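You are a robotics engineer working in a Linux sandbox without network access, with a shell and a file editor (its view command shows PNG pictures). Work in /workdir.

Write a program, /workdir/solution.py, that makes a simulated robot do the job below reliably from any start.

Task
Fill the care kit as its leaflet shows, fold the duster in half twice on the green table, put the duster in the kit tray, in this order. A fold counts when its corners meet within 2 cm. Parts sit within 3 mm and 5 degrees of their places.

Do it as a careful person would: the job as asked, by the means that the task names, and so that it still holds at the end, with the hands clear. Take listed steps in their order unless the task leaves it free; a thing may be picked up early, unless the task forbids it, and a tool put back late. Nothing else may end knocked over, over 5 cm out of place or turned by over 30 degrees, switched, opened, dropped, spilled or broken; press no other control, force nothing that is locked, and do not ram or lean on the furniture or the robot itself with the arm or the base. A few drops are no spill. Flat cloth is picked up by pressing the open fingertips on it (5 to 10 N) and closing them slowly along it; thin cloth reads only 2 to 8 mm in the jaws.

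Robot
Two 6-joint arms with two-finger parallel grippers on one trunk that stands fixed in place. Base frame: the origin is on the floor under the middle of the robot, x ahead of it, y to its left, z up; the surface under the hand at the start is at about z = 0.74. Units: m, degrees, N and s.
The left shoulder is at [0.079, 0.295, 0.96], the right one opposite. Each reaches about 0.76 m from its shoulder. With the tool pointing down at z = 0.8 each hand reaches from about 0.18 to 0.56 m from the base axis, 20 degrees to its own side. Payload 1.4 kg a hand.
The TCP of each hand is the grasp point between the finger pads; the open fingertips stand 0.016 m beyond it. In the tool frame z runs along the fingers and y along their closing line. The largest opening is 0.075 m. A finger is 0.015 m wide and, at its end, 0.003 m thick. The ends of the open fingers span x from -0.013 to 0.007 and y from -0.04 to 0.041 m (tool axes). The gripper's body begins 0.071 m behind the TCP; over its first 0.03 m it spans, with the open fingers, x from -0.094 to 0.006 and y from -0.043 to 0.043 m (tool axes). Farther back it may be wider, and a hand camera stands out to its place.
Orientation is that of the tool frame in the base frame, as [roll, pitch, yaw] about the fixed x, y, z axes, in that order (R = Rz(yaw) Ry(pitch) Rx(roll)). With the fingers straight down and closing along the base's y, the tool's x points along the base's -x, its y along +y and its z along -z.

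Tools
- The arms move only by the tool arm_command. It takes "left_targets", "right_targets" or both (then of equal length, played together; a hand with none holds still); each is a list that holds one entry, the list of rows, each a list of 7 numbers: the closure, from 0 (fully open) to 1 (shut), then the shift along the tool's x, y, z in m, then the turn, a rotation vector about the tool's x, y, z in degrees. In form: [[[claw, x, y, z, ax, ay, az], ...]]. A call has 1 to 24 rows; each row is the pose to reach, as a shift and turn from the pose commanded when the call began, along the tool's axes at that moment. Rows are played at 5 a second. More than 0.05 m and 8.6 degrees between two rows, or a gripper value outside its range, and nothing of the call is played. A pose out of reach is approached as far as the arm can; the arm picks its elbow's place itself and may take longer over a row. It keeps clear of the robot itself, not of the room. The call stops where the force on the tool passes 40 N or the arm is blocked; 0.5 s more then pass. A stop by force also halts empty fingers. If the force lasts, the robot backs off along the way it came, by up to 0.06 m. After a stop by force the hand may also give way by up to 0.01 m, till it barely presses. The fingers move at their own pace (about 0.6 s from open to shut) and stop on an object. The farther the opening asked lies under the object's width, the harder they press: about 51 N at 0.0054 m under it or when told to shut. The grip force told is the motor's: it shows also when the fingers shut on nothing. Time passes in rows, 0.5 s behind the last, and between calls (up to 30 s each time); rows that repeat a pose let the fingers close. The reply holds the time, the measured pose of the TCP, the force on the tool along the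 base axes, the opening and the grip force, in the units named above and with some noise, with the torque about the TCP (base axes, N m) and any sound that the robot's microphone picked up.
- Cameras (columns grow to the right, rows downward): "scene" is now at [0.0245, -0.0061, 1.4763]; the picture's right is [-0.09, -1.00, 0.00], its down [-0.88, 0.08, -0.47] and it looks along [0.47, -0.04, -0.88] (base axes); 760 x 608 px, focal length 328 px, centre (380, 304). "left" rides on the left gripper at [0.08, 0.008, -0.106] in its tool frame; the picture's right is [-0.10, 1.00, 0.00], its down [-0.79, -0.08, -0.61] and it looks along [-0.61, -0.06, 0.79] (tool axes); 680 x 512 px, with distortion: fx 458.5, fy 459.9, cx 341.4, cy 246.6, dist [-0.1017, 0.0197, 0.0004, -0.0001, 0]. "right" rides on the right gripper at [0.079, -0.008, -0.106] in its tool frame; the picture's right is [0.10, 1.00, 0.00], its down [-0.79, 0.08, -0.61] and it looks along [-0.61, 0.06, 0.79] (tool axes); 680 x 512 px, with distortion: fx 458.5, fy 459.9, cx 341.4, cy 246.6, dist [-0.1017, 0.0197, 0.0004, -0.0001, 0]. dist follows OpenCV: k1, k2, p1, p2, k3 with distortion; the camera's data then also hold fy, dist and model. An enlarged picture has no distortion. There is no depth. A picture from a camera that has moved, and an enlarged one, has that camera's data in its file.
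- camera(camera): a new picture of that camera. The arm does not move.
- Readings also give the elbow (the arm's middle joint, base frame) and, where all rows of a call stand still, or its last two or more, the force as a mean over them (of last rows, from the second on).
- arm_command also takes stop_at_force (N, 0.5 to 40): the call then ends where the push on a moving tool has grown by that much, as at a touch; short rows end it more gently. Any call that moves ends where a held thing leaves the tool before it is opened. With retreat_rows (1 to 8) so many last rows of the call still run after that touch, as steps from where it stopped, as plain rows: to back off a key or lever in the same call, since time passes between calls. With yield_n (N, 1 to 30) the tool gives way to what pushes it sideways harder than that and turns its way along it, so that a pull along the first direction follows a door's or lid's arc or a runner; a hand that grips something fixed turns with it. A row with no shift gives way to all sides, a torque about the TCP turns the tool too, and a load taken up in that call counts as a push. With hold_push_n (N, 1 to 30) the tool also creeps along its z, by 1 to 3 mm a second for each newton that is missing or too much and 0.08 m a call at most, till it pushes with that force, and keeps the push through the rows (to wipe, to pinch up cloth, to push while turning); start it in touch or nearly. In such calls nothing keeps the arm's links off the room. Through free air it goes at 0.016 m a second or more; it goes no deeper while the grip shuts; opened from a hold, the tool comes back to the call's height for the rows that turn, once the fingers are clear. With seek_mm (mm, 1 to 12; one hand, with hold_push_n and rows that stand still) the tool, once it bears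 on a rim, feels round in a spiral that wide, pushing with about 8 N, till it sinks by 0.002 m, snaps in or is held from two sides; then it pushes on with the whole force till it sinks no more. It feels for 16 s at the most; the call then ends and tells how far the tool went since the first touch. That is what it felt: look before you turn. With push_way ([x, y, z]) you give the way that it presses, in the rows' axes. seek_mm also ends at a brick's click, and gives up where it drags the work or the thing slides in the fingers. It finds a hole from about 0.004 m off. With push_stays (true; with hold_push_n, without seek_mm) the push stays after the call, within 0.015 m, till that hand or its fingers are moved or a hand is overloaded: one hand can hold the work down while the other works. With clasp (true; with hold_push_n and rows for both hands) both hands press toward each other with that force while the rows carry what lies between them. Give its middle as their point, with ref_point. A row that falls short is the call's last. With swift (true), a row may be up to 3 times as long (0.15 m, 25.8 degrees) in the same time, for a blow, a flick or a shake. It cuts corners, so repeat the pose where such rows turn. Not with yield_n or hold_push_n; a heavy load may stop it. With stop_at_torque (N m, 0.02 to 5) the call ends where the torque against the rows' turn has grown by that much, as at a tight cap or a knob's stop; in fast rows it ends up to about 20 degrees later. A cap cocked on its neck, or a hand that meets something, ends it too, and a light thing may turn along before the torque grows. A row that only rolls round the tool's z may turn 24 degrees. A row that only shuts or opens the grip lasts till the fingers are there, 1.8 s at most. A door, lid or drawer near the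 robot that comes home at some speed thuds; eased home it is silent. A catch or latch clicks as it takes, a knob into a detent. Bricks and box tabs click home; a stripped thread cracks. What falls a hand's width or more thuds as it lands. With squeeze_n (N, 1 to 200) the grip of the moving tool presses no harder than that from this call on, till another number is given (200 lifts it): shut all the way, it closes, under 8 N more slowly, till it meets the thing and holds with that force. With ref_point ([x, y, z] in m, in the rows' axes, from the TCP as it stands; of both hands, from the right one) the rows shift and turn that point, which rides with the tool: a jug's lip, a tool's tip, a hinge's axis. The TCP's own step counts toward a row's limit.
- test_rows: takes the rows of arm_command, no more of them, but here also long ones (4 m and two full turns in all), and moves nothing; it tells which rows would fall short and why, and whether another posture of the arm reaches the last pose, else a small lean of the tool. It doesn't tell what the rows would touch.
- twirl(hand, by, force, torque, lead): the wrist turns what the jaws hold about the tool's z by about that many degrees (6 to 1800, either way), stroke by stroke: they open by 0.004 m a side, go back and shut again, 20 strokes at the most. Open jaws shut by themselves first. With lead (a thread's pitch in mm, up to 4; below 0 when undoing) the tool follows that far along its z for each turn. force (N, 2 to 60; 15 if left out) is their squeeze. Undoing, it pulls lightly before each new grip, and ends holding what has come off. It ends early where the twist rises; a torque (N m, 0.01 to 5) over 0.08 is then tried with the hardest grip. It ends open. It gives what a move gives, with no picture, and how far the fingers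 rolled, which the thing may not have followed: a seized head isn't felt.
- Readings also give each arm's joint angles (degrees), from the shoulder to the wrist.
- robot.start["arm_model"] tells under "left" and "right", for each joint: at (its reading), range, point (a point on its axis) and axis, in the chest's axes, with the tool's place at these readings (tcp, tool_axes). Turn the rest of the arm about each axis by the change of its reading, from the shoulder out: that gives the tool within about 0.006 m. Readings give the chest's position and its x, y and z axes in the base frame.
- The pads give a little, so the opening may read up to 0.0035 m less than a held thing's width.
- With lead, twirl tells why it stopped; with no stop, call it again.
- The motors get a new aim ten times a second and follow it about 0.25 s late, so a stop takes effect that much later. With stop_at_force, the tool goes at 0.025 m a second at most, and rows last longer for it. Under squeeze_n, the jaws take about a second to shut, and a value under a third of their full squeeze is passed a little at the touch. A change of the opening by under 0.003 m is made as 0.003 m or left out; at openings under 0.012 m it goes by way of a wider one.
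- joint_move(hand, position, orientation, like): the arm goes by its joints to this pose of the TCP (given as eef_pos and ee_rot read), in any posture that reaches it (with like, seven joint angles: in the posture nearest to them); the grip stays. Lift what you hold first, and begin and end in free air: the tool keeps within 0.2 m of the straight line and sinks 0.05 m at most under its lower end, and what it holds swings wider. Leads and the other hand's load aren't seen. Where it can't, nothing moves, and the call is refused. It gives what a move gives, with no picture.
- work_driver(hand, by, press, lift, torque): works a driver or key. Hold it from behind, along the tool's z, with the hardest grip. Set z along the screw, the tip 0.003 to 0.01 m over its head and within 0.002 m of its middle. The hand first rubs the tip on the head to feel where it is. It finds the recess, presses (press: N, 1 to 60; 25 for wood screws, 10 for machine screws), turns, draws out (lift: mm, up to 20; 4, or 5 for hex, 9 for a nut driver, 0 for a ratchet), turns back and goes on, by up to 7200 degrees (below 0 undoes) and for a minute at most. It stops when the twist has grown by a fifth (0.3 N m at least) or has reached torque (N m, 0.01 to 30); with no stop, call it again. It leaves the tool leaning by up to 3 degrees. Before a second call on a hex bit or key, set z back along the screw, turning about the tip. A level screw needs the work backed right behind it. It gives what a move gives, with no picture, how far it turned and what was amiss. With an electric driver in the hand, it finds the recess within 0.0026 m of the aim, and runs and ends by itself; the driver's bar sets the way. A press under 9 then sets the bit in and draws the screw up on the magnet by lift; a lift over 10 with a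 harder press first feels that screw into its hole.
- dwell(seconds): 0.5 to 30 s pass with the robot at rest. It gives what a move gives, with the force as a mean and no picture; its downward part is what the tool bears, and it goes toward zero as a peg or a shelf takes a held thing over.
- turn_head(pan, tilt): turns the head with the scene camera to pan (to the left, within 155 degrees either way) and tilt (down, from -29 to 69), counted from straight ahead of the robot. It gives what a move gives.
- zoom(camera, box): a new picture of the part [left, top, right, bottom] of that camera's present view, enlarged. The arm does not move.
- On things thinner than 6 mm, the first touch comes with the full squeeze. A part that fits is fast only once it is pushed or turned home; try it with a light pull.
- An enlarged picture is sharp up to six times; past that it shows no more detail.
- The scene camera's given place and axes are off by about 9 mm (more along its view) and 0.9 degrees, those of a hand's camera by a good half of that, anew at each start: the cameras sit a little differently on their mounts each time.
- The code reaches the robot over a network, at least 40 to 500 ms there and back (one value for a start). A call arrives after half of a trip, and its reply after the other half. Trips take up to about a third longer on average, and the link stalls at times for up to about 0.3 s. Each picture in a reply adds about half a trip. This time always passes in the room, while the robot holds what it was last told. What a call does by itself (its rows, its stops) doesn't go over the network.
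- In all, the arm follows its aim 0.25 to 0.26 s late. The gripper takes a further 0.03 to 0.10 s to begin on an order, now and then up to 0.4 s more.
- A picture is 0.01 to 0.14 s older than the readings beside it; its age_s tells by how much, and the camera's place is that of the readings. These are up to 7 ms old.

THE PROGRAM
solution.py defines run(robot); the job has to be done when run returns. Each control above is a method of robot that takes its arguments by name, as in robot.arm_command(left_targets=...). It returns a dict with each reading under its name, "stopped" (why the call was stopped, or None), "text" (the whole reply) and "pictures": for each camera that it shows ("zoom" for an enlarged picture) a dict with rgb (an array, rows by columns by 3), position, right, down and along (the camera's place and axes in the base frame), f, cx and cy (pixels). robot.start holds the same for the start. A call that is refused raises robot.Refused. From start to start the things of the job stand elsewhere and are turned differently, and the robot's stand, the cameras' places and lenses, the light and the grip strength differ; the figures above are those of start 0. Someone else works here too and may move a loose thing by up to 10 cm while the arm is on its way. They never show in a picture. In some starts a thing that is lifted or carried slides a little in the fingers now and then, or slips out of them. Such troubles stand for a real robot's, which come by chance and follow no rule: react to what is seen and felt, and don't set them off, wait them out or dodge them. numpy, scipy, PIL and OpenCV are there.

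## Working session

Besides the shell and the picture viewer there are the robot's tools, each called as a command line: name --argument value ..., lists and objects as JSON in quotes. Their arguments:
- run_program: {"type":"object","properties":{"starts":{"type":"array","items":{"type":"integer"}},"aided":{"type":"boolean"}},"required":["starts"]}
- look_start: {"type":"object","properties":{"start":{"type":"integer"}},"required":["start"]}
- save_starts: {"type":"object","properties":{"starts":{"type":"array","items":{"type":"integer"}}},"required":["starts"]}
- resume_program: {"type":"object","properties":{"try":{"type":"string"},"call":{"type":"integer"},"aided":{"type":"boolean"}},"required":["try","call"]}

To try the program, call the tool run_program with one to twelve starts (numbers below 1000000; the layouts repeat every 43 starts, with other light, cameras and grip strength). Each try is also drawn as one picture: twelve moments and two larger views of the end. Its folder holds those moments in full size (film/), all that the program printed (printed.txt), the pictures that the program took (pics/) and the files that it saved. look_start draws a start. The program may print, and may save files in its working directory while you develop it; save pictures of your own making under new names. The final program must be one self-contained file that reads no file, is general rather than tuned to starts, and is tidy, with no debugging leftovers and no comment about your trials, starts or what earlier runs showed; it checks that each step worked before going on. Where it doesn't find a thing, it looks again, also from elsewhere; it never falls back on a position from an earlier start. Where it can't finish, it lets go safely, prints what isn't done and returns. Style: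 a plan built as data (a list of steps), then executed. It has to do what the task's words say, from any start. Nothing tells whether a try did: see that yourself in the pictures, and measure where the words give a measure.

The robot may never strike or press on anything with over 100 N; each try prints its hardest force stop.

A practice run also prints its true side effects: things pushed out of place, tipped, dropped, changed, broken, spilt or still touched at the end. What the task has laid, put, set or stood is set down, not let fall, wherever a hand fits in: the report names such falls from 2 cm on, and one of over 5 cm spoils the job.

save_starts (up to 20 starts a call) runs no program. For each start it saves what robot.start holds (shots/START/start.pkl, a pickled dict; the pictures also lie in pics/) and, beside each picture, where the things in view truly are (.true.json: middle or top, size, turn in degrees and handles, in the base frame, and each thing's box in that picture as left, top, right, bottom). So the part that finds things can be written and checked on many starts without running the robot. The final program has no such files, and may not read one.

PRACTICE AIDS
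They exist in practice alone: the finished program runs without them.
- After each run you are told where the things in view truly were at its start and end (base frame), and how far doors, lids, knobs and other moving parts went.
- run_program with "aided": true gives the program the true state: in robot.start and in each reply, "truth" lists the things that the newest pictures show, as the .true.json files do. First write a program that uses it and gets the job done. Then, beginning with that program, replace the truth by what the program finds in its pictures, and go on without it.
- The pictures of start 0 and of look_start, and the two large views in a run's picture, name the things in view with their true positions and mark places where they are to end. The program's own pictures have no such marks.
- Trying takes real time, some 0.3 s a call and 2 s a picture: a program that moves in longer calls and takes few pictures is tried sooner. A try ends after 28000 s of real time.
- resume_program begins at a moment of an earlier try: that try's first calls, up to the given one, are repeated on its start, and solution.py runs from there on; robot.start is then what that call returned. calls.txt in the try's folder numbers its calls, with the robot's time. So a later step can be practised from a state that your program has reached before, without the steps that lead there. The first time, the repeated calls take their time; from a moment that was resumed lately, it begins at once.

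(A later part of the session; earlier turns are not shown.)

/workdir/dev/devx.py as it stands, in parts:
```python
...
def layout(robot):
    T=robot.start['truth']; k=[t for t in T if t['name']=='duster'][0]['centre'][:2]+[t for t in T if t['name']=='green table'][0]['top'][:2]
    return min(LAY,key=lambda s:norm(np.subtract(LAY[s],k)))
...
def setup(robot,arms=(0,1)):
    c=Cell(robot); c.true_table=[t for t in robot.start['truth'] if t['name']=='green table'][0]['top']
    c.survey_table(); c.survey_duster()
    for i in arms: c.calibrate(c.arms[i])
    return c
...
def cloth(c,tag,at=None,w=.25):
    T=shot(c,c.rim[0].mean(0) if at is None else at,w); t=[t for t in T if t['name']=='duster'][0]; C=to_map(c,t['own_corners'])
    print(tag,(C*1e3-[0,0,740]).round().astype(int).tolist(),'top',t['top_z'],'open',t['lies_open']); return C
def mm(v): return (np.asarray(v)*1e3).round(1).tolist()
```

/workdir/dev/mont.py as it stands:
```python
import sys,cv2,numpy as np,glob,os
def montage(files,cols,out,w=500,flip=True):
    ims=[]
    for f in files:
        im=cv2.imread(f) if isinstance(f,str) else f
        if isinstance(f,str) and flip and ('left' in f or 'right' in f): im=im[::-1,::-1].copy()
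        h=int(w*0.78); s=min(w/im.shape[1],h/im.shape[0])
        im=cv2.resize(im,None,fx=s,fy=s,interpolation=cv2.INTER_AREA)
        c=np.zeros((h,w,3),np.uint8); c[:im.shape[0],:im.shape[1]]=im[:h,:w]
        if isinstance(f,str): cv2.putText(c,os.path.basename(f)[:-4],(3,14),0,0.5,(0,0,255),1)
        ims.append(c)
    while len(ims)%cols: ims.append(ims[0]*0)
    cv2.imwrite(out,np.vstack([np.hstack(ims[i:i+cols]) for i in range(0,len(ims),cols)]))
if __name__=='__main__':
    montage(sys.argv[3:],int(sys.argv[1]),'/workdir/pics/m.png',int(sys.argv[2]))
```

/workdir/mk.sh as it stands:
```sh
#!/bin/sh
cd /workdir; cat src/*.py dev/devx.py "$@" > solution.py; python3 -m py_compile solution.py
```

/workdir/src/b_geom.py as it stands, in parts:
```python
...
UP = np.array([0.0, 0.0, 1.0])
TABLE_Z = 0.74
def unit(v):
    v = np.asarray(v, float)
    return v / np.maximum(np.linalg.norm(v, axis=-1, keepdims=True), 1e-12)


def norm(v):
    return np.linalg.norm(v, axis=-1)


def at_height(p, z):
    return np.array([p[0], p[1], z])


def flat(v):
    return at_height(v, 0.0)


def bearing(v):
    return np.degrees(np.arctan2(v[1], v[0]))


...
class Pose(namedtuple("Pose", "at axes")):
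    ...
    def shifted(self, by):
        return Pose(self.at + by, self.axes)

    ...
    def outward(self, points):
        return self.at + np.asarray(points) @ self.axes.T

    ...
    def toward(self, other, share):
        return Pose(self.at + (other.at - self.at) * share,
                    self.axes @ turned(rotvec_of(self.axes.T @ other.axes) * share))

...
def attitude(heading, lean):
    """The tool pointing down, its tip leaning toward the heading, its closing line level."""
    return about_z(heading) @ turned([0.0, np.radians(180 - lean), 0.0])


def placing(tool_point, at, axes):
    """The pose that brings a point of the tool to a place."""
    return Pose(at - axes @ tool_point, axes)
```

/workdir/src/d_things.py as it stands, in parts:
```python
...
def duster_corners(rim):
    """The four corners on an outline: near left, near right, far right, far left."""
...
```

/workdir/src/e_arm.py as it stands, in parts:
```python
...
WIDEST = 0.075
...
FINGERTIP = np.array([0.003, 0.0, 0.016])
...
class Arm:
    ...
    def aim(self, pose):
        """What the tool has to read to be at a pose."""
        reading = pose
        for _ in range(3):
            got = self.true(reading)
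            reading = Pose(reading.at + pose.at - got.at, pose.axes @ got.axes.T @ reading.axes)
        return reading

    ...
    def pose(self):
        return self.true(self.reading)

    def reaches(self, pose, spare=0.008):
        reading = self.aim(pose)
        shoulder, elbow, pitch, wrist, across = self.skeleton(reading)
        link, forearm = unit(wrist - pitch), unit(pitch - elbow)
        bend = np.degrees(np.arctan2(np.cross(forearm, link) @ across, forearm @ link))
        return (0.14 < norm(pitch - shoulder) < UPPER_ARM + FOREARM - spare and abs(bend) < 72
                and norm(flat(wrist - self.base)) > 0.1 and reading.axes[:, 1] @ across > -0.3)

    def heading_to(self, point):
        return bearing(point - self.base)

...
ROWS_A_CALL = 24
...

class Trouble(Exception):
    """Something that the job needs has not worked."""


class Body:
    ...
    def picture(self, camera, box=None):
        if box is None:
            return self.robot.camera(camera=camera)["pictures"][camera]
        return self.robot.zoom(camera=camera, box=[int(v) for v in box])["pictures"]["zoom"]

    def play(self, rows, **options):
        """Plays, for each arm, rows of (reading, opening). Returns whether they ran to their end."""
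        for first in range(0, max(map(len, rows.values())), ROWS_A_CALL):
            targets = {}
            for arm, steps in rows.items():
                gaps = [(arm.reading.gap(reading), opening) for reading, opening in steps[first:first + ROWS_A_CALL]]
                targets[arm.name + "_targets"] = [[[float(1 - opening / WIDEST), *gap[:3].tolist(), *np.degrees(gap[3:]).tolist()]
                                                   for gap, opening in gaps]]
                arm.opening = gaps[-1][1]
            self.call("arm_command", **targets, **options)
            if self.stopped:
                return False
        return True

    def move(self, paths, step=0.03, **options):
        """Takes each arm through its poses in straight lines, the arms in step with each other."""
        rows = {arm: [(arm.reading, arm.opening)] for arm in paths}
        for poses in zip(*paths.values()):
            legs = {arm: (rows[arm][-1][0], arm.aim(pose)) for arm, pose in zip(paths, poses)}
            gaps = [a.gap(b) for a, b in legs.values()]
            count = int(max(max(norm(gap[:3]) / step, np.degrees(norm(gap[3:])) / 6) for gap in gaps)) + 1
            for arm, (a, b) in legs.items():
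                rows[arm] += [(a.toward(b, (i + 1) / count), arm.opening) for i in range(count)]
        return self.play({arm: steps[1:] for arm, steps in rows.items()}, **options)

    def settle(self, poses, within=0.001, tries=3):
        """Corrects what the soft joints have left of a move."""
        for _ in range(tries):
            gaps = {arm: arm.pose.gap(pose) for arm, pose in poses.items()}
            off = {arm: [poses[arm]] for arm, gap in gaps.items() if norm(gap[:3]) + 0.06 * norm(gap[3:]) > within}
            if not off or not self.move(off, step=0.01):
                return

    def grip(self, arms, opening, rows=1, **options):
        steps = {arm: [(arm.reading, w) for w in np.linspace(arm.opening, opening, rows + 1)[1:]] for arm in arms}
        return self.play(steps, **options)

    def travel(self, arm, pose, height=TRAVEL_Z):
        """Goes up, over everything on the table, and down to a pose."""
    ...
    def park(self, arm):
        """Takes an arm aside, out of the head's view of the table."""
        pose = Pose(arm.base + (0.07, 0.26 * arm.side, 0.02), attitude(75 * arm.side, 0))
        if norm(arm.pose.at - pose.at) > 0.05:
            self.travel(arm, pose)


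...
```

run_program --starts '[0,7,8,26,20,40]' --aided true

```text
start 0: the program crashed; ended at 124 s after 83 calls; force stops 1, the hardest at 40 N; side effects: none; picture: runs/012_start0/film.png
truly, at the start (base frame, m): polish tin middle [0.356, 0.335, 0.755], turned 120.0 degrees; oil bottle middle [0.445, 0.283, 0.779], turned 68.0 degrees; buffing brush middle [0.637, 0.288, 0.759], turned 42.0 degrees; filler stick middle [0.701, 0.227, 0.765], turned -64.0 degrees; filler stick middle [0.264, 0.264, 0.765], turned -78.0 degrees; duster middle [0.423, 0.032, 0.74], its own corners [[0.253, 0.196, 0.741], [0.262, -0.128, 0.741], [0.585, -0.125, 0.741], [0.576, 0.198, 0.741]], 100% lying open; green table top [0.535, -0.02, 0.74], turned -90.0 degrees; kit tray top [0.389, -0.286, 0.745], turned -90.0 degrees; kit tray middle [0.43, -0.286, 0.753], turned -90.0 degrees
truly, at the end (base frame, m): polish tin middle [0.356, 0.335, 0.755], turned 120.0 degrees; oil bottle middle [0.445, 0.283, 0.779], turned 68.0 degrees; buffing brush middle [0.637, 0.288, 0.759], turned 42.0 degrees; filler stick middle [0.264, 0.264, 0.765], turned -78.0 degrees; duster middle [0.49, 0.074, 0.746], its own corners [[0.571, 0.188, 0.743], [0.346, 0.092, 0.741], [0.545, -0.118, 0.741], [0.593, 0.2, 0.741]], 56% lying open; green table top [0.535, -0.02, 0.74], turned -90.0 degrees; kit tray middle [0.43, -0.286, 0.753], turned -90.0 degrees; care kit leaflet middle [0.737, -0.172, 0.873], turned -89.0 degrees
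setup 90.70225310325623
start [[247, 201, 1], [262, -123, 1], [585, -115, 1], [570, 208, 1]] top 0.743 open 1.0
corner err [[-0.1, 0.1, 0.0], [0.4, 1.1, 0.0], [0.9, 1.0, 0.0], [-0.3, 0.2, 0.0]]
 pinch left 0.03 pressed [0.9, 0.4, -1.4] shut [0.8, -0.5, -0.8] width 0.0018
 pinch right 0.03 pressed [1.1, 0.6, -1.1] shut [0.1, 3.5, -0.9] width 0.0003
pinched [[251, 179, 0], [252, -102, 1], [573, -108, 1], [562, 215, 1]] top 0.749 open 1.0
mid 0.0018 0.0003
mid [[404, 179, 125], [247, -9, 3], [552, -108, 1], [569, 214, 1]] top 0.872 open 0.73
end 0.0018 0.0003 [[571.8, 187.0, 746.9], [586.3, -91.5, 748.4]]
laid [[566, 185, 5], [342, 94, 1], [545, -107, 1], [585, 211, 1]] top 0.769 open 0.55
Traceback (most recent call last):
  File "solution.py", line 772, in run
    for a in c.arms: c.park(a)
                     ~~~~~~^^^
  File "solution.py", line 619, in park
    self.travel(arm, pose)
    ~~~~~~~~~~~^^^^^^^^^^^
  File "solution.py", line 613, in travel
    raise Trouble(f"the {arm.name} arm was stopped on its way: {self.stopped}")
<run_path>.Trouble: the right arm was stopped on its way: stopped in row 2 (right hand): the force on the tool passed its limit at 40 N (the readings are from after the stop); the commanded pose is now the measured one

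start 7: the program crashed; ended at 166 s after 101 calls; force stops 1, the hardest at 40 N; side effects: none; picture: runs/012_start7/film.png
truly, at the start (base frame, m): polish tin middle [0.378, 0.229, 0.755], turned -151.0 degrees; oil bottle middle [0.523, 0.293, 0.779], turned -14.0 degrees; buffing brush middle [0.482, 0.182, 0.759], turned 55.0 degrees; filler stick middle [0.337, 0.336, 0.765], turned -87.0 degrees; filler stick middle [0.419, 0.32, 0.765], turned 170.0 degrees; duster middle [0.445, -0.034, 0.74], its own corners [[0.276, 0.131, 0.741], [0.283, -0.193, 0.741], [0.606, -0.191, 0.741], [0.599, 0.131, 0.741]], 100% lying open; green table top [0.535, -0.07, 0.74], turned -90.0 degrees; kit tray top [0.389, -0.336, 0.745], turned -90.0 degrees; kit tray middle [0.43, -0.336, 0.753], turned -90.0 degrees
truly, at the end (base frame, m): polish tin middle [0.378, 0.229, 0.755], turned -151.0 degrees; oil bottle middle [0.523, 0.293, 0.779], turned -14.0 degrees; buffing brush middle [0.482, 0.182, 0.759], turned 55.0 degrees; filler stick middle [0.337, 0.336, 0.765], turned -87.0 degrees; filler stick middle [0.419, 0.32, 0.765], turned 170.0 degrees; duster middle [0.466, 0.093, 0.745], its own corners [[0.277, 0.114, 0.741], [0.463, -0.023, 0.741], [0.571, 0.128, 0.743], [0.6, 0.14, 0.741]], 45% lying open; green table top [0.535, -0.07, 0.74], turned -90.0 degrees; kit tray top [0.389, -0.336, 0.745], turned -90.0 degrees; care kit leaflet middle [0.727, -0.259, 0.873], turned -85.0 degrees
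], [606, -178, 1], [594, 144, 1]] top 0.743 open 1.0
corner err [[-0.1, -0.3, 0.0], [0.5, 1.1, 0.0], [0.6, 0.1, 0.0], [-0.7, 0.7, 0.0]]
 pinch left 0.022 pressed [1.2, -0.7, 0.4] shut [-0.2, -1.6, 0.4] width 0.0015
 pinch right 0.022 pressed [0.3, 0.1, -2.1] shut [-0.9, 0.7, -1.8] width 0.0
pinched [[269, 138, 0], [281, -180, 1], [603, -179, 1], [592, 145, 1]] top 0.741 open 1.0
mid 0.0 0.0
mid [[269, 138, 1], [281, -182, 1], [603, -179, 1], [592, 145, 1]] top 0.741 open 1.0
end 0.0 0.0 [[593.7, 129.3, 745.6], [606.5, -161.8, 746.9]]
laid [[269, 138, 1], [281, -182, 1], [603, -179, 1], [592, 145, 1]] top 0.741 open 1.0
fold1 [[269, 138, 1], [281, -182, 1], [603, -179, 1], [592, 145, 1]] top 0.741 open 1.0
GAPS [-322.9, -7.4, 0.0] [-322.0, -3.4, 0.0] 209.4245765209198
 pinch right 0.04 pressed [1.4, -0.3, -1.9] shut [0.3, -2.3, -1.7] width 0.0021
mid2 [[272, 123, 1], [440, -120, 1], [530, -15, 57], [595, 144, 1]] top 0.88 open 0.6
Traceback (most recent call last):
  File "solution.py", line 781, in run
    c.move({arm:P[:4]},step=.02); cloth(c,'mid2'); c.move({arm:P[4:]},step=.02); c.grip([arm],.04,6); c.move({arm:[arm.pose.shifted(UP*.05)]},step=.01); c.park(arm)
                                                                                                                                                         ~~~~~~^^^^^
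  File "solution.py", line 619, in park
    self.travel(arm, pose)
    ~~~~~~~~~~~^^^^^^^^^^^
  File "solution.py", line 612, in travel
    if not self.move({arm: path + [pose]}, step=0.04):
           ~~~~~~~~~^^^^^^^^^^^^^^^^^^^^^^^^^^^^^^^^^
  File "solution.py", line 592, in move
    return self.play({arm: steps[1:] for arm, steps in rows.items()}, **options)
           ~~~~~~~~~^^^^^^^^^^^^^^^^^^^^^^^^^^^^^^^^^^^^^^^^^^^^^^^^^^^^^^^^^^^^
  File "solution.py", line 578, in play
    self.call("arm_command", **targets, **options)
    ~~~~~~~~~^^^^^^^^^^^^^^^^^^^^^^^^^^^^^^^^^^^^^
  File "solution.py", line 559, in call
    reply = getattr(self.robot, control)(**arguments)
Refused: row 1 steps farther than a row can; nothing moved

start 8: the program crashed; ended at 139 s after 84 calls; force stops 0; side effects: none; picture: runs/012_start8/film.png
truly, at the start (base frame, m): polish tin middle [0.301, 0.248, 0.755], turned 179.0 degrees; oil bottle middle [0.621, 0.328, 0.779], turned 78.0 degrees; buffing brush middle [0.386, 0.275, 0.759], turned 40.0 degrees; filler stick middle [0.478, 0.333, 0.765], turned -32.0 degrees; filler stick middle [0.456, 0.285, 0.765], turned -167.0 degrees; duster middle [0.434, 0.024, 0.74], its own corners [[0.269, 0.193, 0.741], [0.268, -0.131, 0.741], [0.591, -0.137, 0.741], [0.592, 0.186, 0.741]], 100% lying open; green table top [0.535, -0.02, 0.74], turned -90.0 degrees; kit tray top [0.389, -0.286, 0.745], turned -90.0 degrees; kit tray middle [0.43, -0.286, 0.753], turned -90.0 degrees
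truly, at the end (base frame, m): polish tin middle [0.301, 0.248, 0.755], turned 179.0 degrees; oil bottle middle [0.621, 0.328, 0.779], turned 78.0 degrees; buffing brush middle [0.386, 0.275, 0.759], turned 40.0 degrees; filler stick middle [0.456, 0.285, 0.765], turned -167.0 degrees; duster middle [0.504, 0.057, 0.748], its own corners [[0.601, 0.189, 0.763], [0.357, 0.068, 0.741], [0.538, -0.136, 0.741], [0.582, 0.18, 0.741]], 52% lying open; green table top [0.535, -0.02, 0.74], turned -90.0 degrees; kit tray top [0.389, -0.286, 0.745], turned -90.0 degrees; care kit leaflet middle [0.736, -0.244, 0.873], turned -90.0 degrees; kit tray middle [0.43, -0.286, 0.753], turned -90.0 degrees
setup 94.54364776611328
start [[267, 185, 1], [264, -139, 1], [587, -147, 1], [590, 176, 1]] top 0.743 open 1.0
corner err [[0.1, -0.2, 0.0], [1.0, 0.7, 0.0], [0.9, 0.2, 0.0], [-0.5, -0.0, 0.0]]
 pinch left 0.03 pressed [0.2, -0.0, -1.1] shut [-0.2, 0.7, -0.8] width 0.0018
 pinch right 0.03 pressed [-0.2, -0.1, -1.8] shut [-1.4, 0.8, -1.6] width 0.0
pinched [[267, 186, 11], [257, -125, 1], [563, -153, 1], [579, 171, 1]] top 0.757 open 0.97
mid 0.0018 0.0
mid [[420, 182, 130], [282, -3, 1], [548, -151, 1], [580, 170, 1]] top 0.874 open 0.66
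end 0.0018 0.0 [[589.1, 160.1, 745.1], [589.9, -130.8, 747.0]]
laid [[573, 177, 6], [354, 58, 1], [534, -146, 1], [581, 171, 0]] top 0.773 open 0.51
Traceback (most recent call last):
  File "solution.py", line 772, in run
    for a in c.arms: c.park(a)
                     ~~~~~~^^^
  File "solution.py", line 619, in park
    self.travel(arm, pose)
    ~~~~~~~~~~~^^^^^^^^^^^
  File "solution.py", line 612, in travel
    if not self.move({arm: path + [pose]}, step=0.04):
           ~~~~~~~~~^^^^^^^^^^^^^^^^^^^^^^^^^^^^^^^^^
  File "solution.py", line 592, in move
    return self.play({arm: steps[1:] for arm, steps in rows.items()}, **options)
           ~~~~~~~~~^^^^^^^^^^^^^^^^^^^^^^^^^^^^^^^^^^^^^^^^^^^^^^^^^^^^^^^^^^^^
  File "solution.py", line 578, in play
    self.call("arm_command", **targets, **options)
    ~~~~~~~~~^^^^^^^^^^^^^^^^^^^^^^^^^^^^^^^^^^^^^
  File "solution.py", line 559, in call
    reply = getattr(self.robot, control)(**arguments)
Refused: row 1 steps farther than a row can; nothing moved

start 26: the program crashed; ended at 158 s after 82 calls; force stops 0; side effects: none; picture: runs/012_start26/film.png
truly, at the start (base frame, m): polish tin middle [0.307, 0.231, 0.755], turned -177.0 degrees; oil bottle middle [0.482, 0.204, 0.779], turned -85.0 degrees; buffing brush middle [0.605, 0.262, 0.759], turned 98.0 degrees; filler stick middle [0.368, 0.268, 0.765], turned -46.0 degrees; filler stick middle [0.535, 0.211, 0.765], turned -162.0 degrees; duster middle [0.427, -0.013, 0.74], its own corners [[0.267, 0.161, 0.741], [0.256, -0.162, 0.741], [0.579, -0.18, 0.741], [0.59, 0.143, 0.741]], 100% lying open; green table top [0.535, -0.07, 0.74], turned -90.0 degrees; kit tray top [0.389, -0.336, 0.745], turned -90.0 degrees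; kit tray middle [0.43, -0.336, 0.753], turned -90.0 degrees
truly, at the end (base frame, m): polish tin middle [0.307, 0.231, 0.755], turned -177.0 degrees; oil bottle middle [0.482, 0.204, 0.779], turned -85.0 degrees; buffing brush middle [0.605, 0.262, 0.759], turned 98.0 degrees; filler stick middle [0.368, 0.268, 0.765], turned -46.0 degrees; filler stick middle [0.535, 0.211, 0.765], turned -162.0 degrees; duster middle [0.503, -0.051, 0.746], its own corners [[0.351, -0.04, 0.756], [0.568, -0.141, 0.742], [0.605, -0.178, 0.741], [0.539, 0.138, 0.741]], 53% lying open; green table top [0.535, -0.07, 0.74], turned -90.0 degrees; kit tray top [0.389, -0.336, 0.745], turned -90.0 degrees; care kit leaflet middle [0.733, -0.242, 0.873], turned -85.0 degrees; kit tray middle [0.43, -0.336, 0.753], turned -90.0 degrees
setup 107.70433068275452
start [[269, 158, 1], [262, -166, 1], [585, -180, 1], [592, 143, 1]] top 0.743 open 1.0
corner err [[0.9, 0.3, 0.0], [0.4, 0.3, 0.0], [-0.2, 0.9, 0.0], [-0.7, -0.1, 0.0]]
 pinch left 0.03 pressed [-0.8, 0.8, -3.7] shut [1.4, 3.2, -3.9] width 0.0068
 pinch right 0.03 pressed [0.6, -0.0, -0.6] shut [4.5, -0.7, -0.0] width 0.0016
pinched [[290, 159, 1], [271, -136, 12], [563, -165, 1], [557, 159, 1]] top 0.757 open 0.93
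mid 0.0 0.0016
mid [[240, 137, 15], [296, -134, 30], [566, -165, 1], [557, 159, 1]] top 0.798 open 0.95
end 0.0 0.0016 [[590.3, 130.9, 747.9], [584.8, -167.7, 747.3]]
laid [[351, -41, 15], [580, -141, 5], [610, -178, 1], [541, 137, 1]] top 0.777 open 0.53
Traceback (most recent call last):
  File "solution.py", line 772, in run
    for a in c.arms: c.park(a)
                     ~~~~~~^^^
  File "solution.py", line 619, in park
    self.travel(arm, pose)
    ~~~~~~~~~~~^^^^^^^^^^^
  File "solution.py", line 612, in travel
    if not self.move({arm: path + [pose]}, step=0.04):
           ~~~~~~~~~^^^^^^^^^^^^^^^^^^^^^^^^^^^^^^^^^
  File "solution.py", line 592, in move
    return self.play({arm: steps[1:] for arm, steps in rows.items()}, **options)
           ~~~~~~~~~^^^^^^^^^^^^^^^^^^^^^^^^^^^^^^^^^^^^^^^^^^^^^^^^^^^^^^^^^^^^
  File "solution.py", line 578, in play
    self.call("arm_command", **targets, **options)
    ~~~~~~~~~^^^^^^^^^^^^^^^^^^^^^^^^^^^^^^^^^^^^^
  File "solution.py", line 559, in call
    reply = getattr(self.robot, control)(**arguments)
Refused: row 1 steps farther than a row can; nothing moved

start 20: the program crashed; ended at 162 s after 85 calls; force stops 0; side effects: none; picture: runs/012_start20/film.png
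truly, at the start (base frame, m): polish tin middle [0.699, 0.158, 0.755], turned 107.0 degrees; oil bottle middle [0.356, 0.321, 0.779], turned -22.0 degrees; buffing brush middle [0.277, 0.382, 0.759], turned -9.0 degrees; filler stick middle [0.501, 0.25, 0.765], turned -168.0 degrees; filler stick middle [0.353, 0.246, 0.765], turned -26.0 degrees; duster middle [0.42, 0.011, 0.74], its own corners [[0.242, 0.168, 0.741], [0.265, -0.155, 0.741], [0.587, -0.139, 0.741], [0.565, 0.183, 0.741]], 100% lying open; green table top [0.535, -0.02, 0.74], turned -90.0 degrees; kit tray top [0.389, -0.286, 0.745], turned -90.0 degrees; kit tray middle [0.43, -0.286, 0.753], turned -90.0 degrees
truly, at the end (base frame, m): polish tin middle [0.699, 0.158, 0.755], turned 107.0 degrees; filler stick middle [0.501, 0.25, 0.765], turned -168.0 degrees; filler stick middle [0.353, 0.246, 0.765], turned -26.0 degrees; duster middle [0.53, 0.019, 0.743], its own corners [[0.543, 0.184, 0.75], [0.565, -0.128, 0.751], [0.563, -0.143, 0.741], [0.552, 0.18, 0.741]], 47% lying open; green table top [0.535, -0.02, 0.74], turned -90.0 degrees; kit tray top [0.389, -0.286, 0.745], turned -90.0 degrees; care kit leaflet middle [0.731, -0.186, 0.873], turned -94.0 degrees; kit tray middle [0.43, -0.286, 0.753], turned -90.0 degrees
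setup 107.72840785980225
start [[241, 157, 1], [263, -166, 1], [585, -151, 1], [565, 171, 1]] top 0.743 open 1.0
corner err [[0.4, 0.2, 0.0], [0.0, 1.0, 0.0], [1.1, 0.9, 0.0], [0.0, 0.6, 0.0]]
 pinch left 0.04 pressed [2.0, -0.6, 0.6] shut [0.8, 0.5, 0.2] width 0.0021
 pinch right 0.04 pressed [-0.4, 0.1, -0.9] shut [-2.4, 4.1, -1.0] width 0.0013
pinched [[236, 143, 6], [261, -156, 5], [560, -156, 1], [550, 167, 1]] top 0.762 open 0.91
mid 0.0021 0.0011
mid [[388, 147, 127], [416, -151, 125], [561, -155, 1], [553, 168, 1]] top 0.877 open 0.48
end 0.0021 0.0011 [[566.3, 151.3, 746.9], [585.5, -130.5, 747.1]]
laid [[537, 155, 8], [567, -144, 5], [561, -155, 1], [553, 168, 1]] top 0.761 open 0.47
Traceback (most recent call last):
  File "solution.py", line 772, in run
    for a in c.arms: c.park(a)
                     ~~~~~~^^^
  File "solution.py", line 619, in park
    self.travel(arm, pose)
    ~~~~~~~~~~~^^^^^^^^^^^
  File "solution.py", line 612, in travel
    if not self.move({arm: path + [pose]}, step=0.04):
           ~~~~~~~~~^^^^^^^^^^^^^^^^^^^^^^^^^^^^^^^^^
  File "solution.py", line 592, in move
    return self.play({arm: steps[1:] for arm, steps in rows.items()}, **options)
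           ~~~~~~~~~^^^^^^^^^^^^^^^^^^^^^^^^^^^^^^^^^^^^^^^^^^^^^^^^^^^^^^^^^^^^
  File "solution.py", line 578, in play
    self.call("arm_command", **targets, **options)
    ~~~~~~~~~^^^^^^^^^^^^^^^^^^^^^^^^^^^^^^^^^^^^^
  File "solution.py", line 559, in call
    reply = getattr(self.robot, control)(**arguments)
Refused: row 1 steps farther than a row can; nothing moved

start 40: the program ran to its end; ended at 162 s after 102 calls; force stops 0; side effects: none; picture: runs/012_start40/film.png
truly, at the start (base frame, m): polish tin middle [0.332, 0.296, 0.755], turned -31.0 degrees; oil bottle middle [0.498, 0.185, 0.779], turned -155.0 degrees; buffing brush middle [0.431, 0.193, 0.759], turned 131.0 degrees; filler stick middle [0.339, 0.221, 0.765], turned -108.0 degrees; filler stick middle [0.578, 0.343, 0.765], turned -178.0 degrees; duster middle [0.422, -0.031, 0.74], its own corners [[0.246, 0.128, 0.741], [0.264, -0.195, 0.741], [0.587, -0.183, 0.741], [0.569, 0.139, 0.741]], 100% lying open; green table top [0.535, -0.07, 0.74], turned -90.0 degrees; kit tray top [0.389, -0.336, 0.745], turned -90.0 degrees; kit tray middle [0.43, -0.336, 0.753], turned -90.0 degrees
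truly, at the end (base frame, m): polish tin middle [0.332, 0.296, 0.755], turned -31.0 degrees; oil bottle middle [0.498, 0.185, 0.779], turned -155.0 degrees; buffing brush middle [0.431, 0.193, 0.759], turned 131.0 degrees; filler stick middle [0.339, 0.221, 0.765], turned -108.0 degrees; duster middle [0.52, 0.035, 0.749], its own corners [[0.559, 0.135, 0.741], [0.481, -0.086, 0.741], [0.432, 0.014, 0.748], [0.556, 0.126, 0.741]], 32% lying open; green table top [0.535, -0.07, 0.74], turned -90.0 degrees; kit tray top [0.389, -0.336, 0.745], turned -90.0 degrees; care kit leaflet middle [0.732, -0.255, 0.873], turned -90.0 degrees
setup 90.52322816848755
start [[238, 135, 1], [260, -187, 1], [583, -171, 1], [561, 151, 1]] top 0.743 open 1.0
corner err [[0.8, 0.5, 0.0], [0.9, 0.9, 0.0], [0.8, 0.1, 0.0], [-0.0, 0.2, 0.0]]
 pinch left 0.04 pressed [0.1, -0.4, -1.3] shut [-0.2, -1.8, -1.0] width 0.0018
 pinch right 0.04 pressed [-0.0, -0.2, -0.6] shut [-1.0, 2.3, 1.6] width 0.007
pinched [[243, 116, 0], [251, -166, 7], [546, -183, 1], [548, 140, 1]] top 0.759 open 0.94
mid 0.0016 0.002
mid [[395, 106, 114], [411, -158, 126], [547, -183, 1], [548, 140, 1]] top 0.879 open 0.48
end 0.0016 0.0022 [[561.9, 123.9, 745.9], [583.2, -144.1, 746.6]]
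laid [[558, 119, 1], [567, -149, 4], [547, -183, 1], [548, 140, 1]] top 0.762 open 0.47
fold1 [[547, 144, 3], [558, -152, 2], [547, -182, 1], [549, 140, 1]] top 0.757 open 0.5
GAPS [-2.1, 4.0, 2.0] [10.6, 29.1, 1.0] 235.76900911331177
 pinch right 0.04 pressed [-1.0, -2.1, -0.5] shut [0.9, -3.6, -0.6] width 0.0024
mid2 [[550, 146, 1], [464, -49, 27], [439, -24, 47], [548, 137, 1]] top 0.879 open 0.31
fold2 [[551, 146, 1], [476, -76, 1], [425, 24, 8], [548, 137, 1]] top 0.776 open 0.32
294.486398935318
```

```bash
cd /workdir; tail -8 runs/012_start0/calls.txt; ls runs/012_start40/pics | grep png | tail -18 | tr '\n' ' '; cd runs/012_start40/pics; python3 /workdir/dev/mont.py 4 420 $(ls *.png | tail -14 | head -14)
```

```text
76 116.9 s zoom
77 117.0 s camera
78 119.8 s arm_command
79 121.7 s arm_command
80 121.7 s camera
81 121.8 s camera
82 122.6 s arm_command
83 123.9 s arm_command
049_right.png 051_right.png 054_right.png 056_right.png 060_zoom.png 068_left.png 079_right.png 083_zoom.png 085_zoom.png 086_left.png 092_zoom.png 093_left.png 097_left.png 098_right.png 101_zoom.png 110_right.png 115_zoom.png 123_zoom.png 
```

View /workdir/pics/m.png

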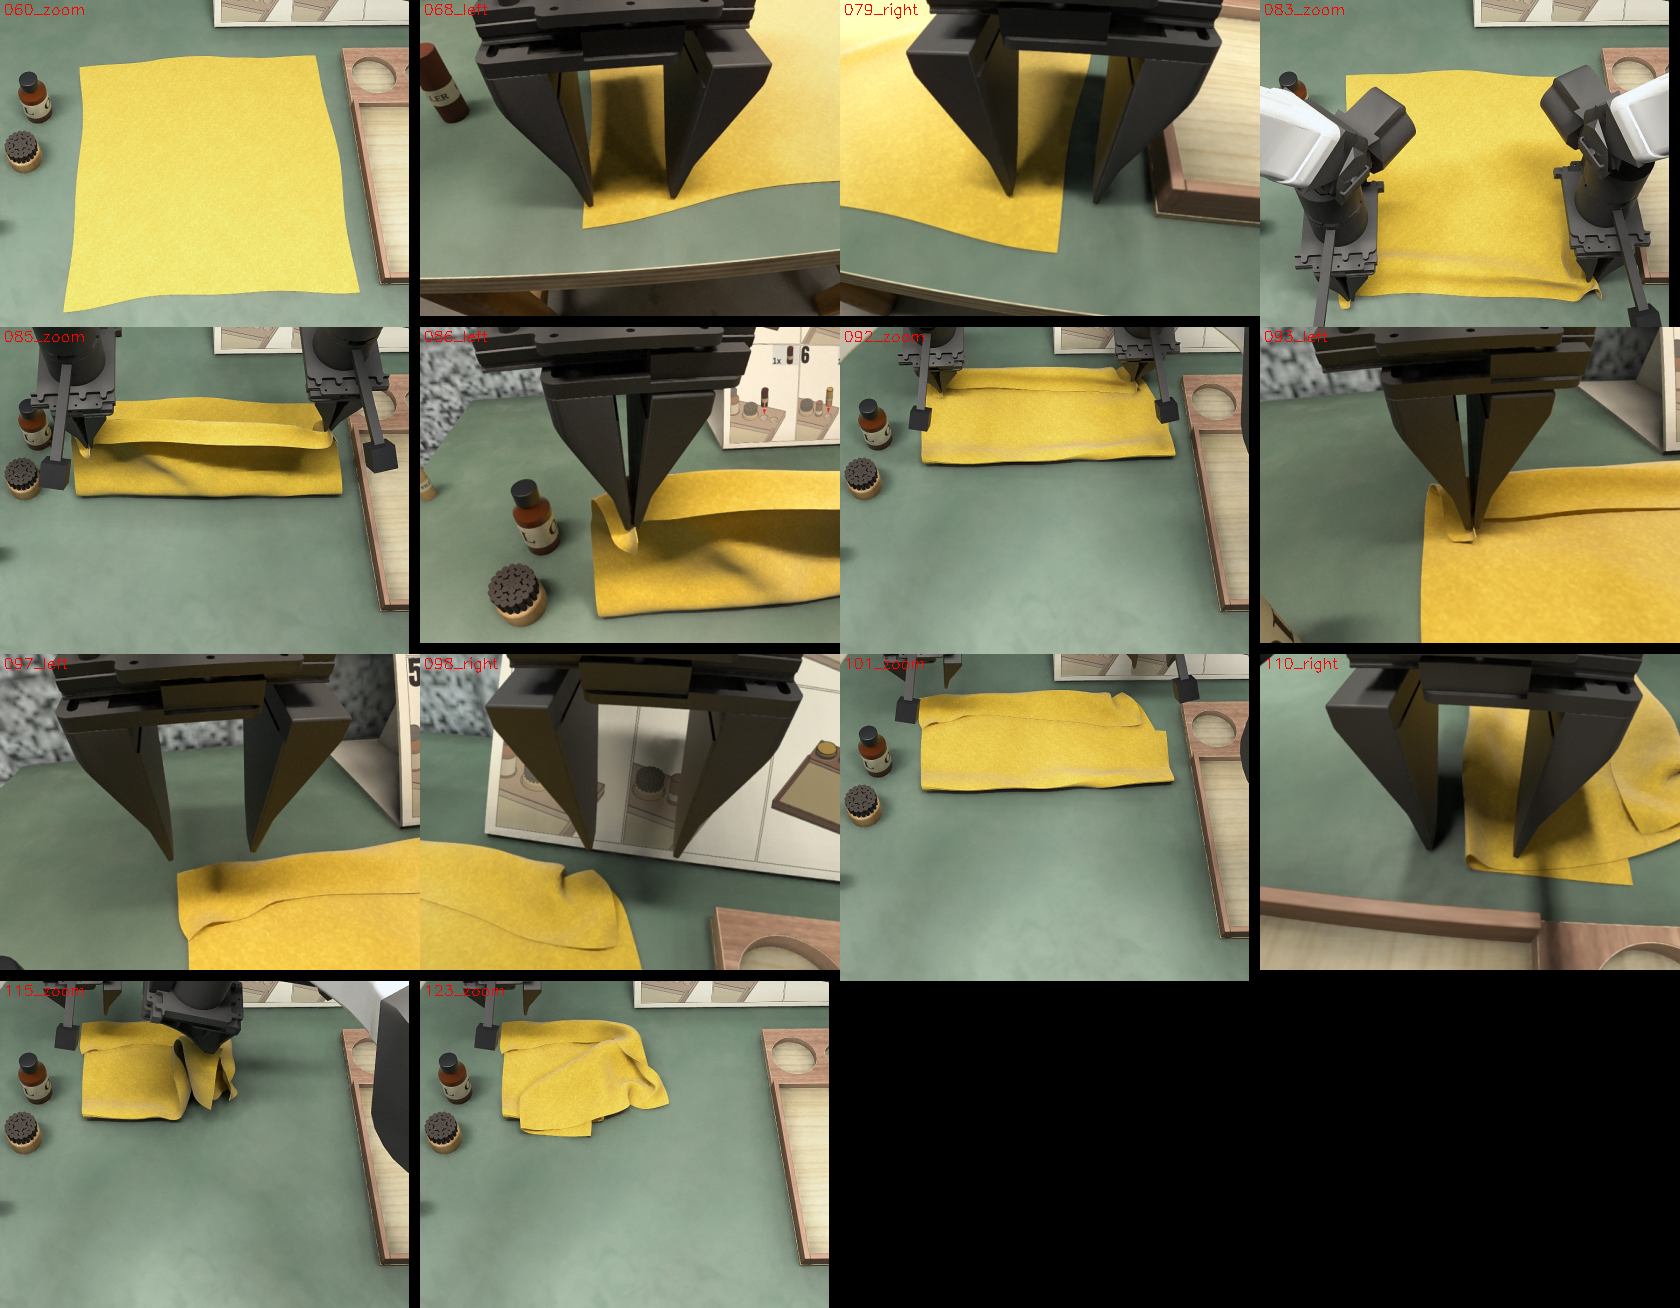

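```bash
cd /workdir; python3 dev/mont.py 4 420 $(ls runs/012_start20/pics/*.png | tail -9 | head -8) $(ls runs/012_start26/pics/*.png | tail -9 | head -8)
```

```text
(no output)
```

View /workdir/pics/m.png

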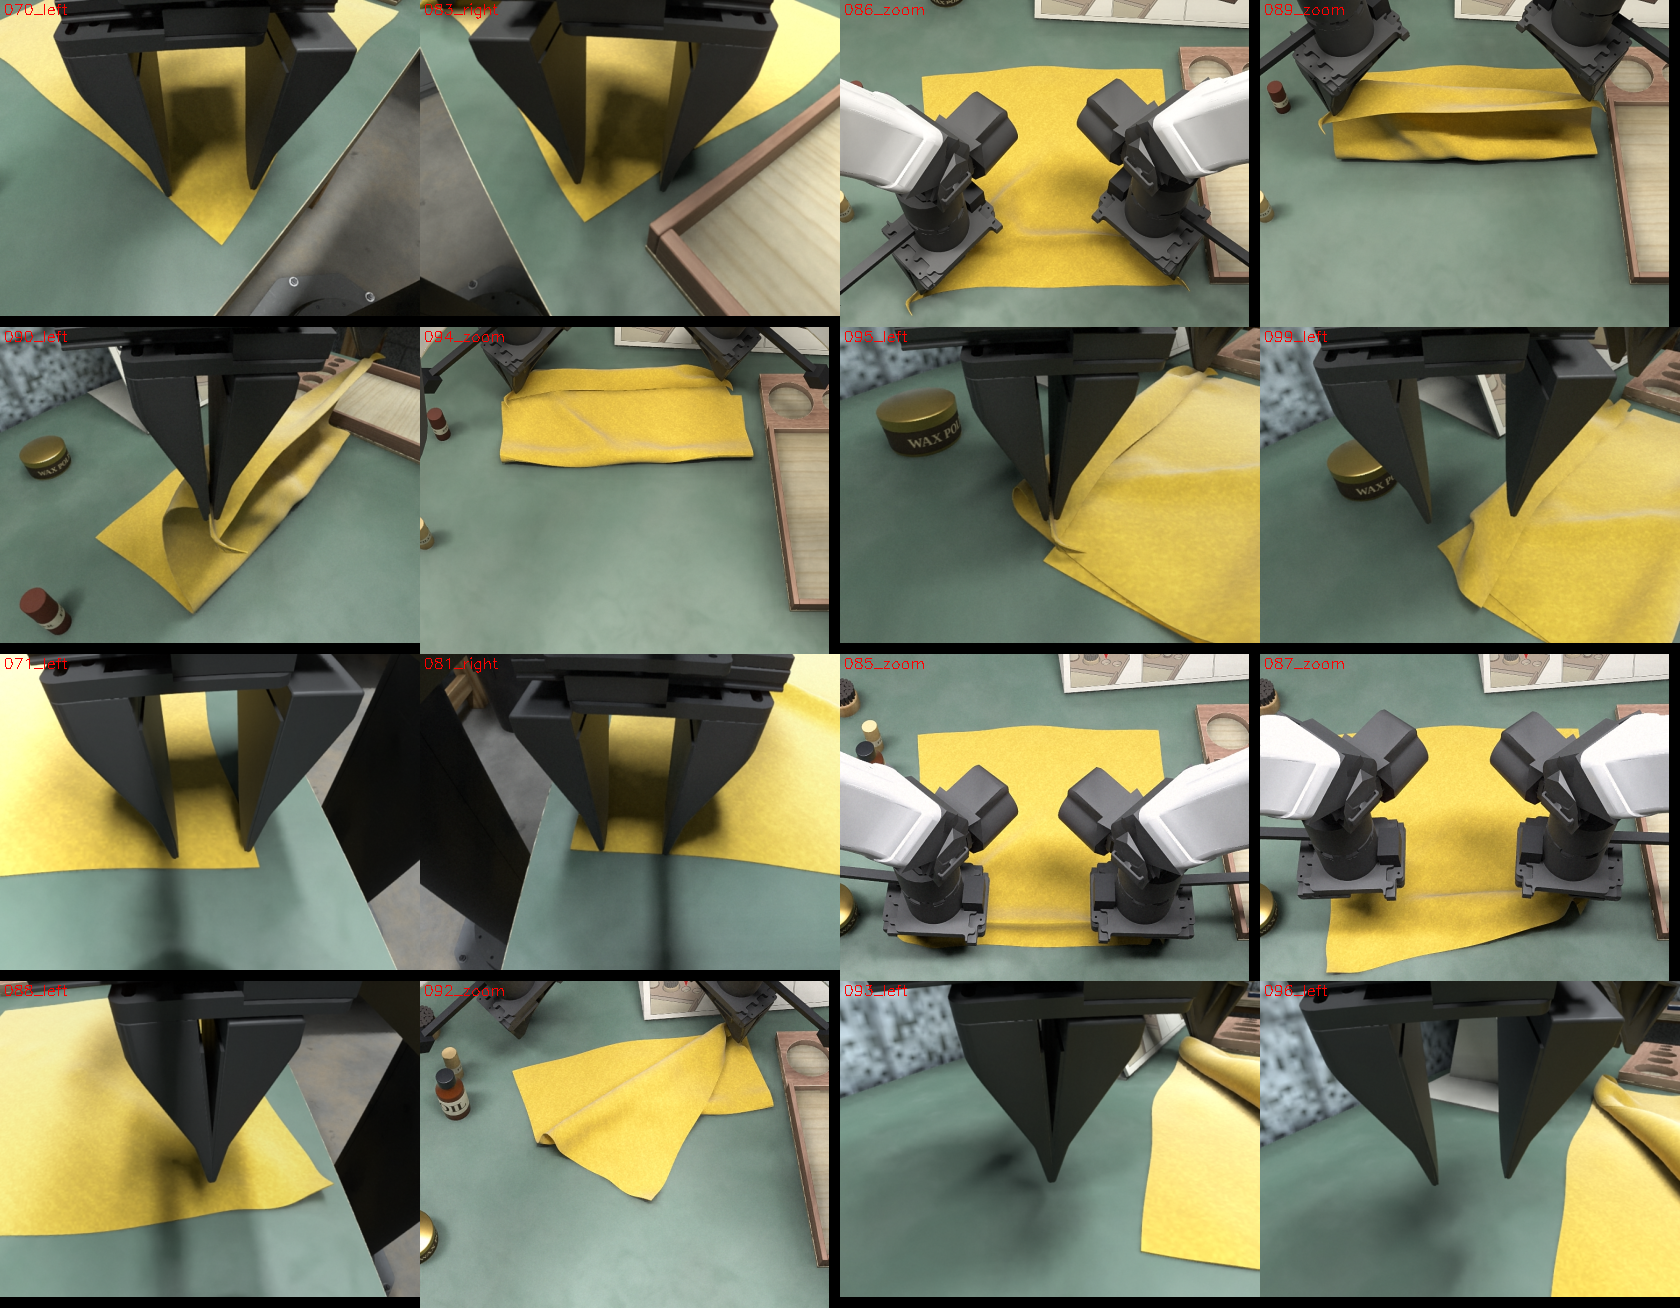

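```bash
cd /workdir; python3 - <<'E'
s=open('src/e_arm.py').read()
a=s.index('    def play('); b=s.index('    def settle(')
s=s[:a]+'''    def play(self, rows, **options):
        """Plays, for each arm, rows of (reading, opening). Returns whether they ran to their end."""
        while any(rows.values()):
            lead_in = max(row_count(arm.reading, steps[0][0], 0.045, 8) for arm, steps in rows.items())
            targets = {}
            for arm, steps in rows.items():
                steps[:1] = [(arm.reading.toward(steps[0][0], (i + 1) / lead_in), steps[0][1]) for i in range(lead_in)]
                gaps = [(arm.reading.gap(reading), opening) for reading, opening in steps[:ROWS_A_CALL]]
                targets[arm.name + "_targets"] = [[[float(1 - opening / WIDEST), *gap[:3].tolist(), *np.degrees(gap[3:]).tolist()]
                                                   for gap, opening in gaps]]
                arm.opening = gaps[-1][1]
                del steps[:ROWS_A_CALL]
            self.call("arm_command", **targets, **options)
            if self.stopped:
                return False
        return True

    def move(self, paths, step=0.03, **options):
        """Takes each arm through its poses in straight lines, the arms in step with each other."""
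        rows = {arm: [(arm.reading, arm.opening)] for arm in paths}
        for poses in zip(*paths.values()):
            legs = {arm: (rows[arm][-1][0], arm.aim(pose)) for arm, pose in zip(paths, poses)}
            count = max(row_count(a, b, step, 6.5) for a, b in legs.values())
            for arm, (a, b) in legs.items():
                rows[arm] += [(a.toward(b, (i + 1) / count), arm.opening) for i in range(count)]
        return self.play({arm: steps[1:] for arm, steps in rows.items()}, **options)

'''+s[b:]
s=s.replace('''class Trouble(''','''def row_count(start, end, step, degrees):
    gap = start.gap(end)
    return int(max(norm(gap[:3]) / step, np.degrees(norm(gap[3:])) / degrees)) + 1


class Trouble(''')
s=s.replace('''    def heading_to(''','''    def drawn_in(self, pose):
        """The pose, moved toward the arm's base as far as its reach requires."""
        inward = unit(flat(self.base - pose.at))
        nearer = (pose.shifted(inward * way) for way in np.arange(0, 0.2, 0.004))
        return next((p for p in nearer if self.reaches(p)), pose)

    def heading_to(''')
s=s.replace("if not self.move({arm: path + [pose]}, step=0.04):","if not self.move({arm: [arm.drawn_in(p) for p in path] + [pose]}, step=0.04):")
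s=s.replace("def reaches(self, pose, spare=0.008):","def reaches(self, pose, spare=0.01):")
open('src/e_arm.py','w').write(s)
E
cat >> dev/devx.py <<'E'
import builtins, traceback
_log=open('log.txt','w')
def print(*a): builtins.print(*a,file=_log,flush=True)
class Proxy:
    def __init__(s,r): s.r=r; s.start=r.start; s.Refused=r.Refused; s.f=open('replies.txt','w'); s.n=0
    def __getattr__(s,name):
        def call(**k):
            r=getattr(s.r,name)(**k); s.n+=1
            s.f.write(f"#{s.n} {name} { {a:(len(b[0]) if 'targets' in a else b) for a,b in k.items()} }\n")
            if name not in('camera','zoom'): s.f.write(r['text']+'\n')
            s.f.flush(); return r
        return call
def run(robot):
    t0=time.time()
    try: experiment(Proxy(robot))
    except Exception: print(traceback.format_exc()[-600:])
    print('real',round(time.time()-t0))
E
cat > dev/x2.py <<'E'
def pinch(c,poses,w,force=7,n=10):
    c.grip(list(poses),w)
    for arm,p in poses.items(): c.travel(arm,p.shifted(UP*.03),height=.85)
    low={a:p.shifted(UP*.008) for a,p in poses.items()}
    c.move({a:[p] for a,p in low.items()},step=.01); c.settle(low)
    way=np.mean([a.reading.axes.T@-UP for a in poses],0).tolist()
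    c.grip(list(poses),w,6,hold_push_n=force,push_way=way); A=[mm(a.pose.outward(FINGERTIP)-p.outward(FINGERTIP)) for a,p in poses.items()]
    c.grip(list(poses),0,n,hold_push_n=force,push_way=way); W=[a.width for a in poses]
    c.grip(list(poses),0,3); B=[mm(a.pose.outward(FINGERTIP)-p.outward(FINGERTIP)) for a,p in poses.items()]
    print(' pinch',w,'pressed',A,'shut',B,'width',W,[a.width for a in poses])
def lay(c,poses,top,end,tag,w=.014):
    """top,end: shifts of the pinch"""
    way=unit(flat(end-top))
    up={a:[a.drawn_in(p.shifted(v)) for v in (UP*.03,flat(top)*.4+UP*top[2]*.75,top)] for a,p in poses.items()}
    print(' drawn',[mm(P[-1].at-poses[a].at-top) for a,P in up.items()])
    c.move(up,step=.02); print(' up',[a.width for a in poses]); cloth(c,tag+' up')
    for a in poses: c.picture(a.name)
    c.move({a:[p.shifted(top+(end-top)*.2+UP*.0),p.shifted(end)] for a,p in poses.items()},step=.015); cloth(c,tag+' laid')
    c.grip(list(poses),w,3)
    c.move({a:[p.shifted(end+way*.03+UP*.004),p.shifted(end+way*.035+UP*.04)] for a,p in poses.items()},step=.01)
    for a in poses: c.picture(a.name)
    for a in poses: c.park(a)
def experiment(robot):
    s=layout(robot); c=setup(robot)
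    w1,inset,lean,w2,off={0:(.05,.025,20,.05,0),7:(.04,.025,10,.07,0),8:(.05,.05,20,.05,.02),26:(.06,.04,30,.04,0),20:(.05,.08,30,.06,.035),40:(.04,.015,20,.06,-.01)}[s]
    K=duster_corners(c.rim); cloth(c,'start')
    mid={c.left:(K[0]+K[3])/2,c.right:(K[1]+K[2])/2}; ey=unit(mid[c.left]-mid[c.right]); ex=np.cross(ey,UP); M=K.mean(0)
    poses={a:placing(FINGERTIP,at_height(mid[a]-a.side*ey*inset,TABLE_Z),attitude(bearing(-a.side*ey),lean)) for a in c.arms}
    pinch(c,poses,w1); cloth(c,'pinched')
    x0=c.table[0]-.308+.05-M[0]
    lay(c,poses,ex*(x0-.02)+UP*.18,ex*(x0+.17)+UP*.006,'f1')
    C=cloth(c,'fold1'); print('GAPS',mm(C[0]-C[3]),mm(C[1]-C[2]))
    a=c.right; ey=unit(C[0]+C[3]-C[1]-C[2]); ey[2]=0; ex=np.cross(ey,UP); M=C.mean(0)+ex*(.078-off)
    poses={a:placing(FINGERTIP,at_height(M,TABLE_Z),attitude(bearing(ex),20))}
    pinch(c,poses,w2); y0=c.table[1]-.148+.06-M[1]
    lay(c,poses,ey*(y0+.19)+UP*.18,ey*y0+UP*.008,'f2',.018)
    C=cloth(c,'fold2'); print('SPREAD',mm(max(norm(p-q) for p in C for q in C)))
E
./mk.sh dev/x2.py
```

```text
(no output)
```

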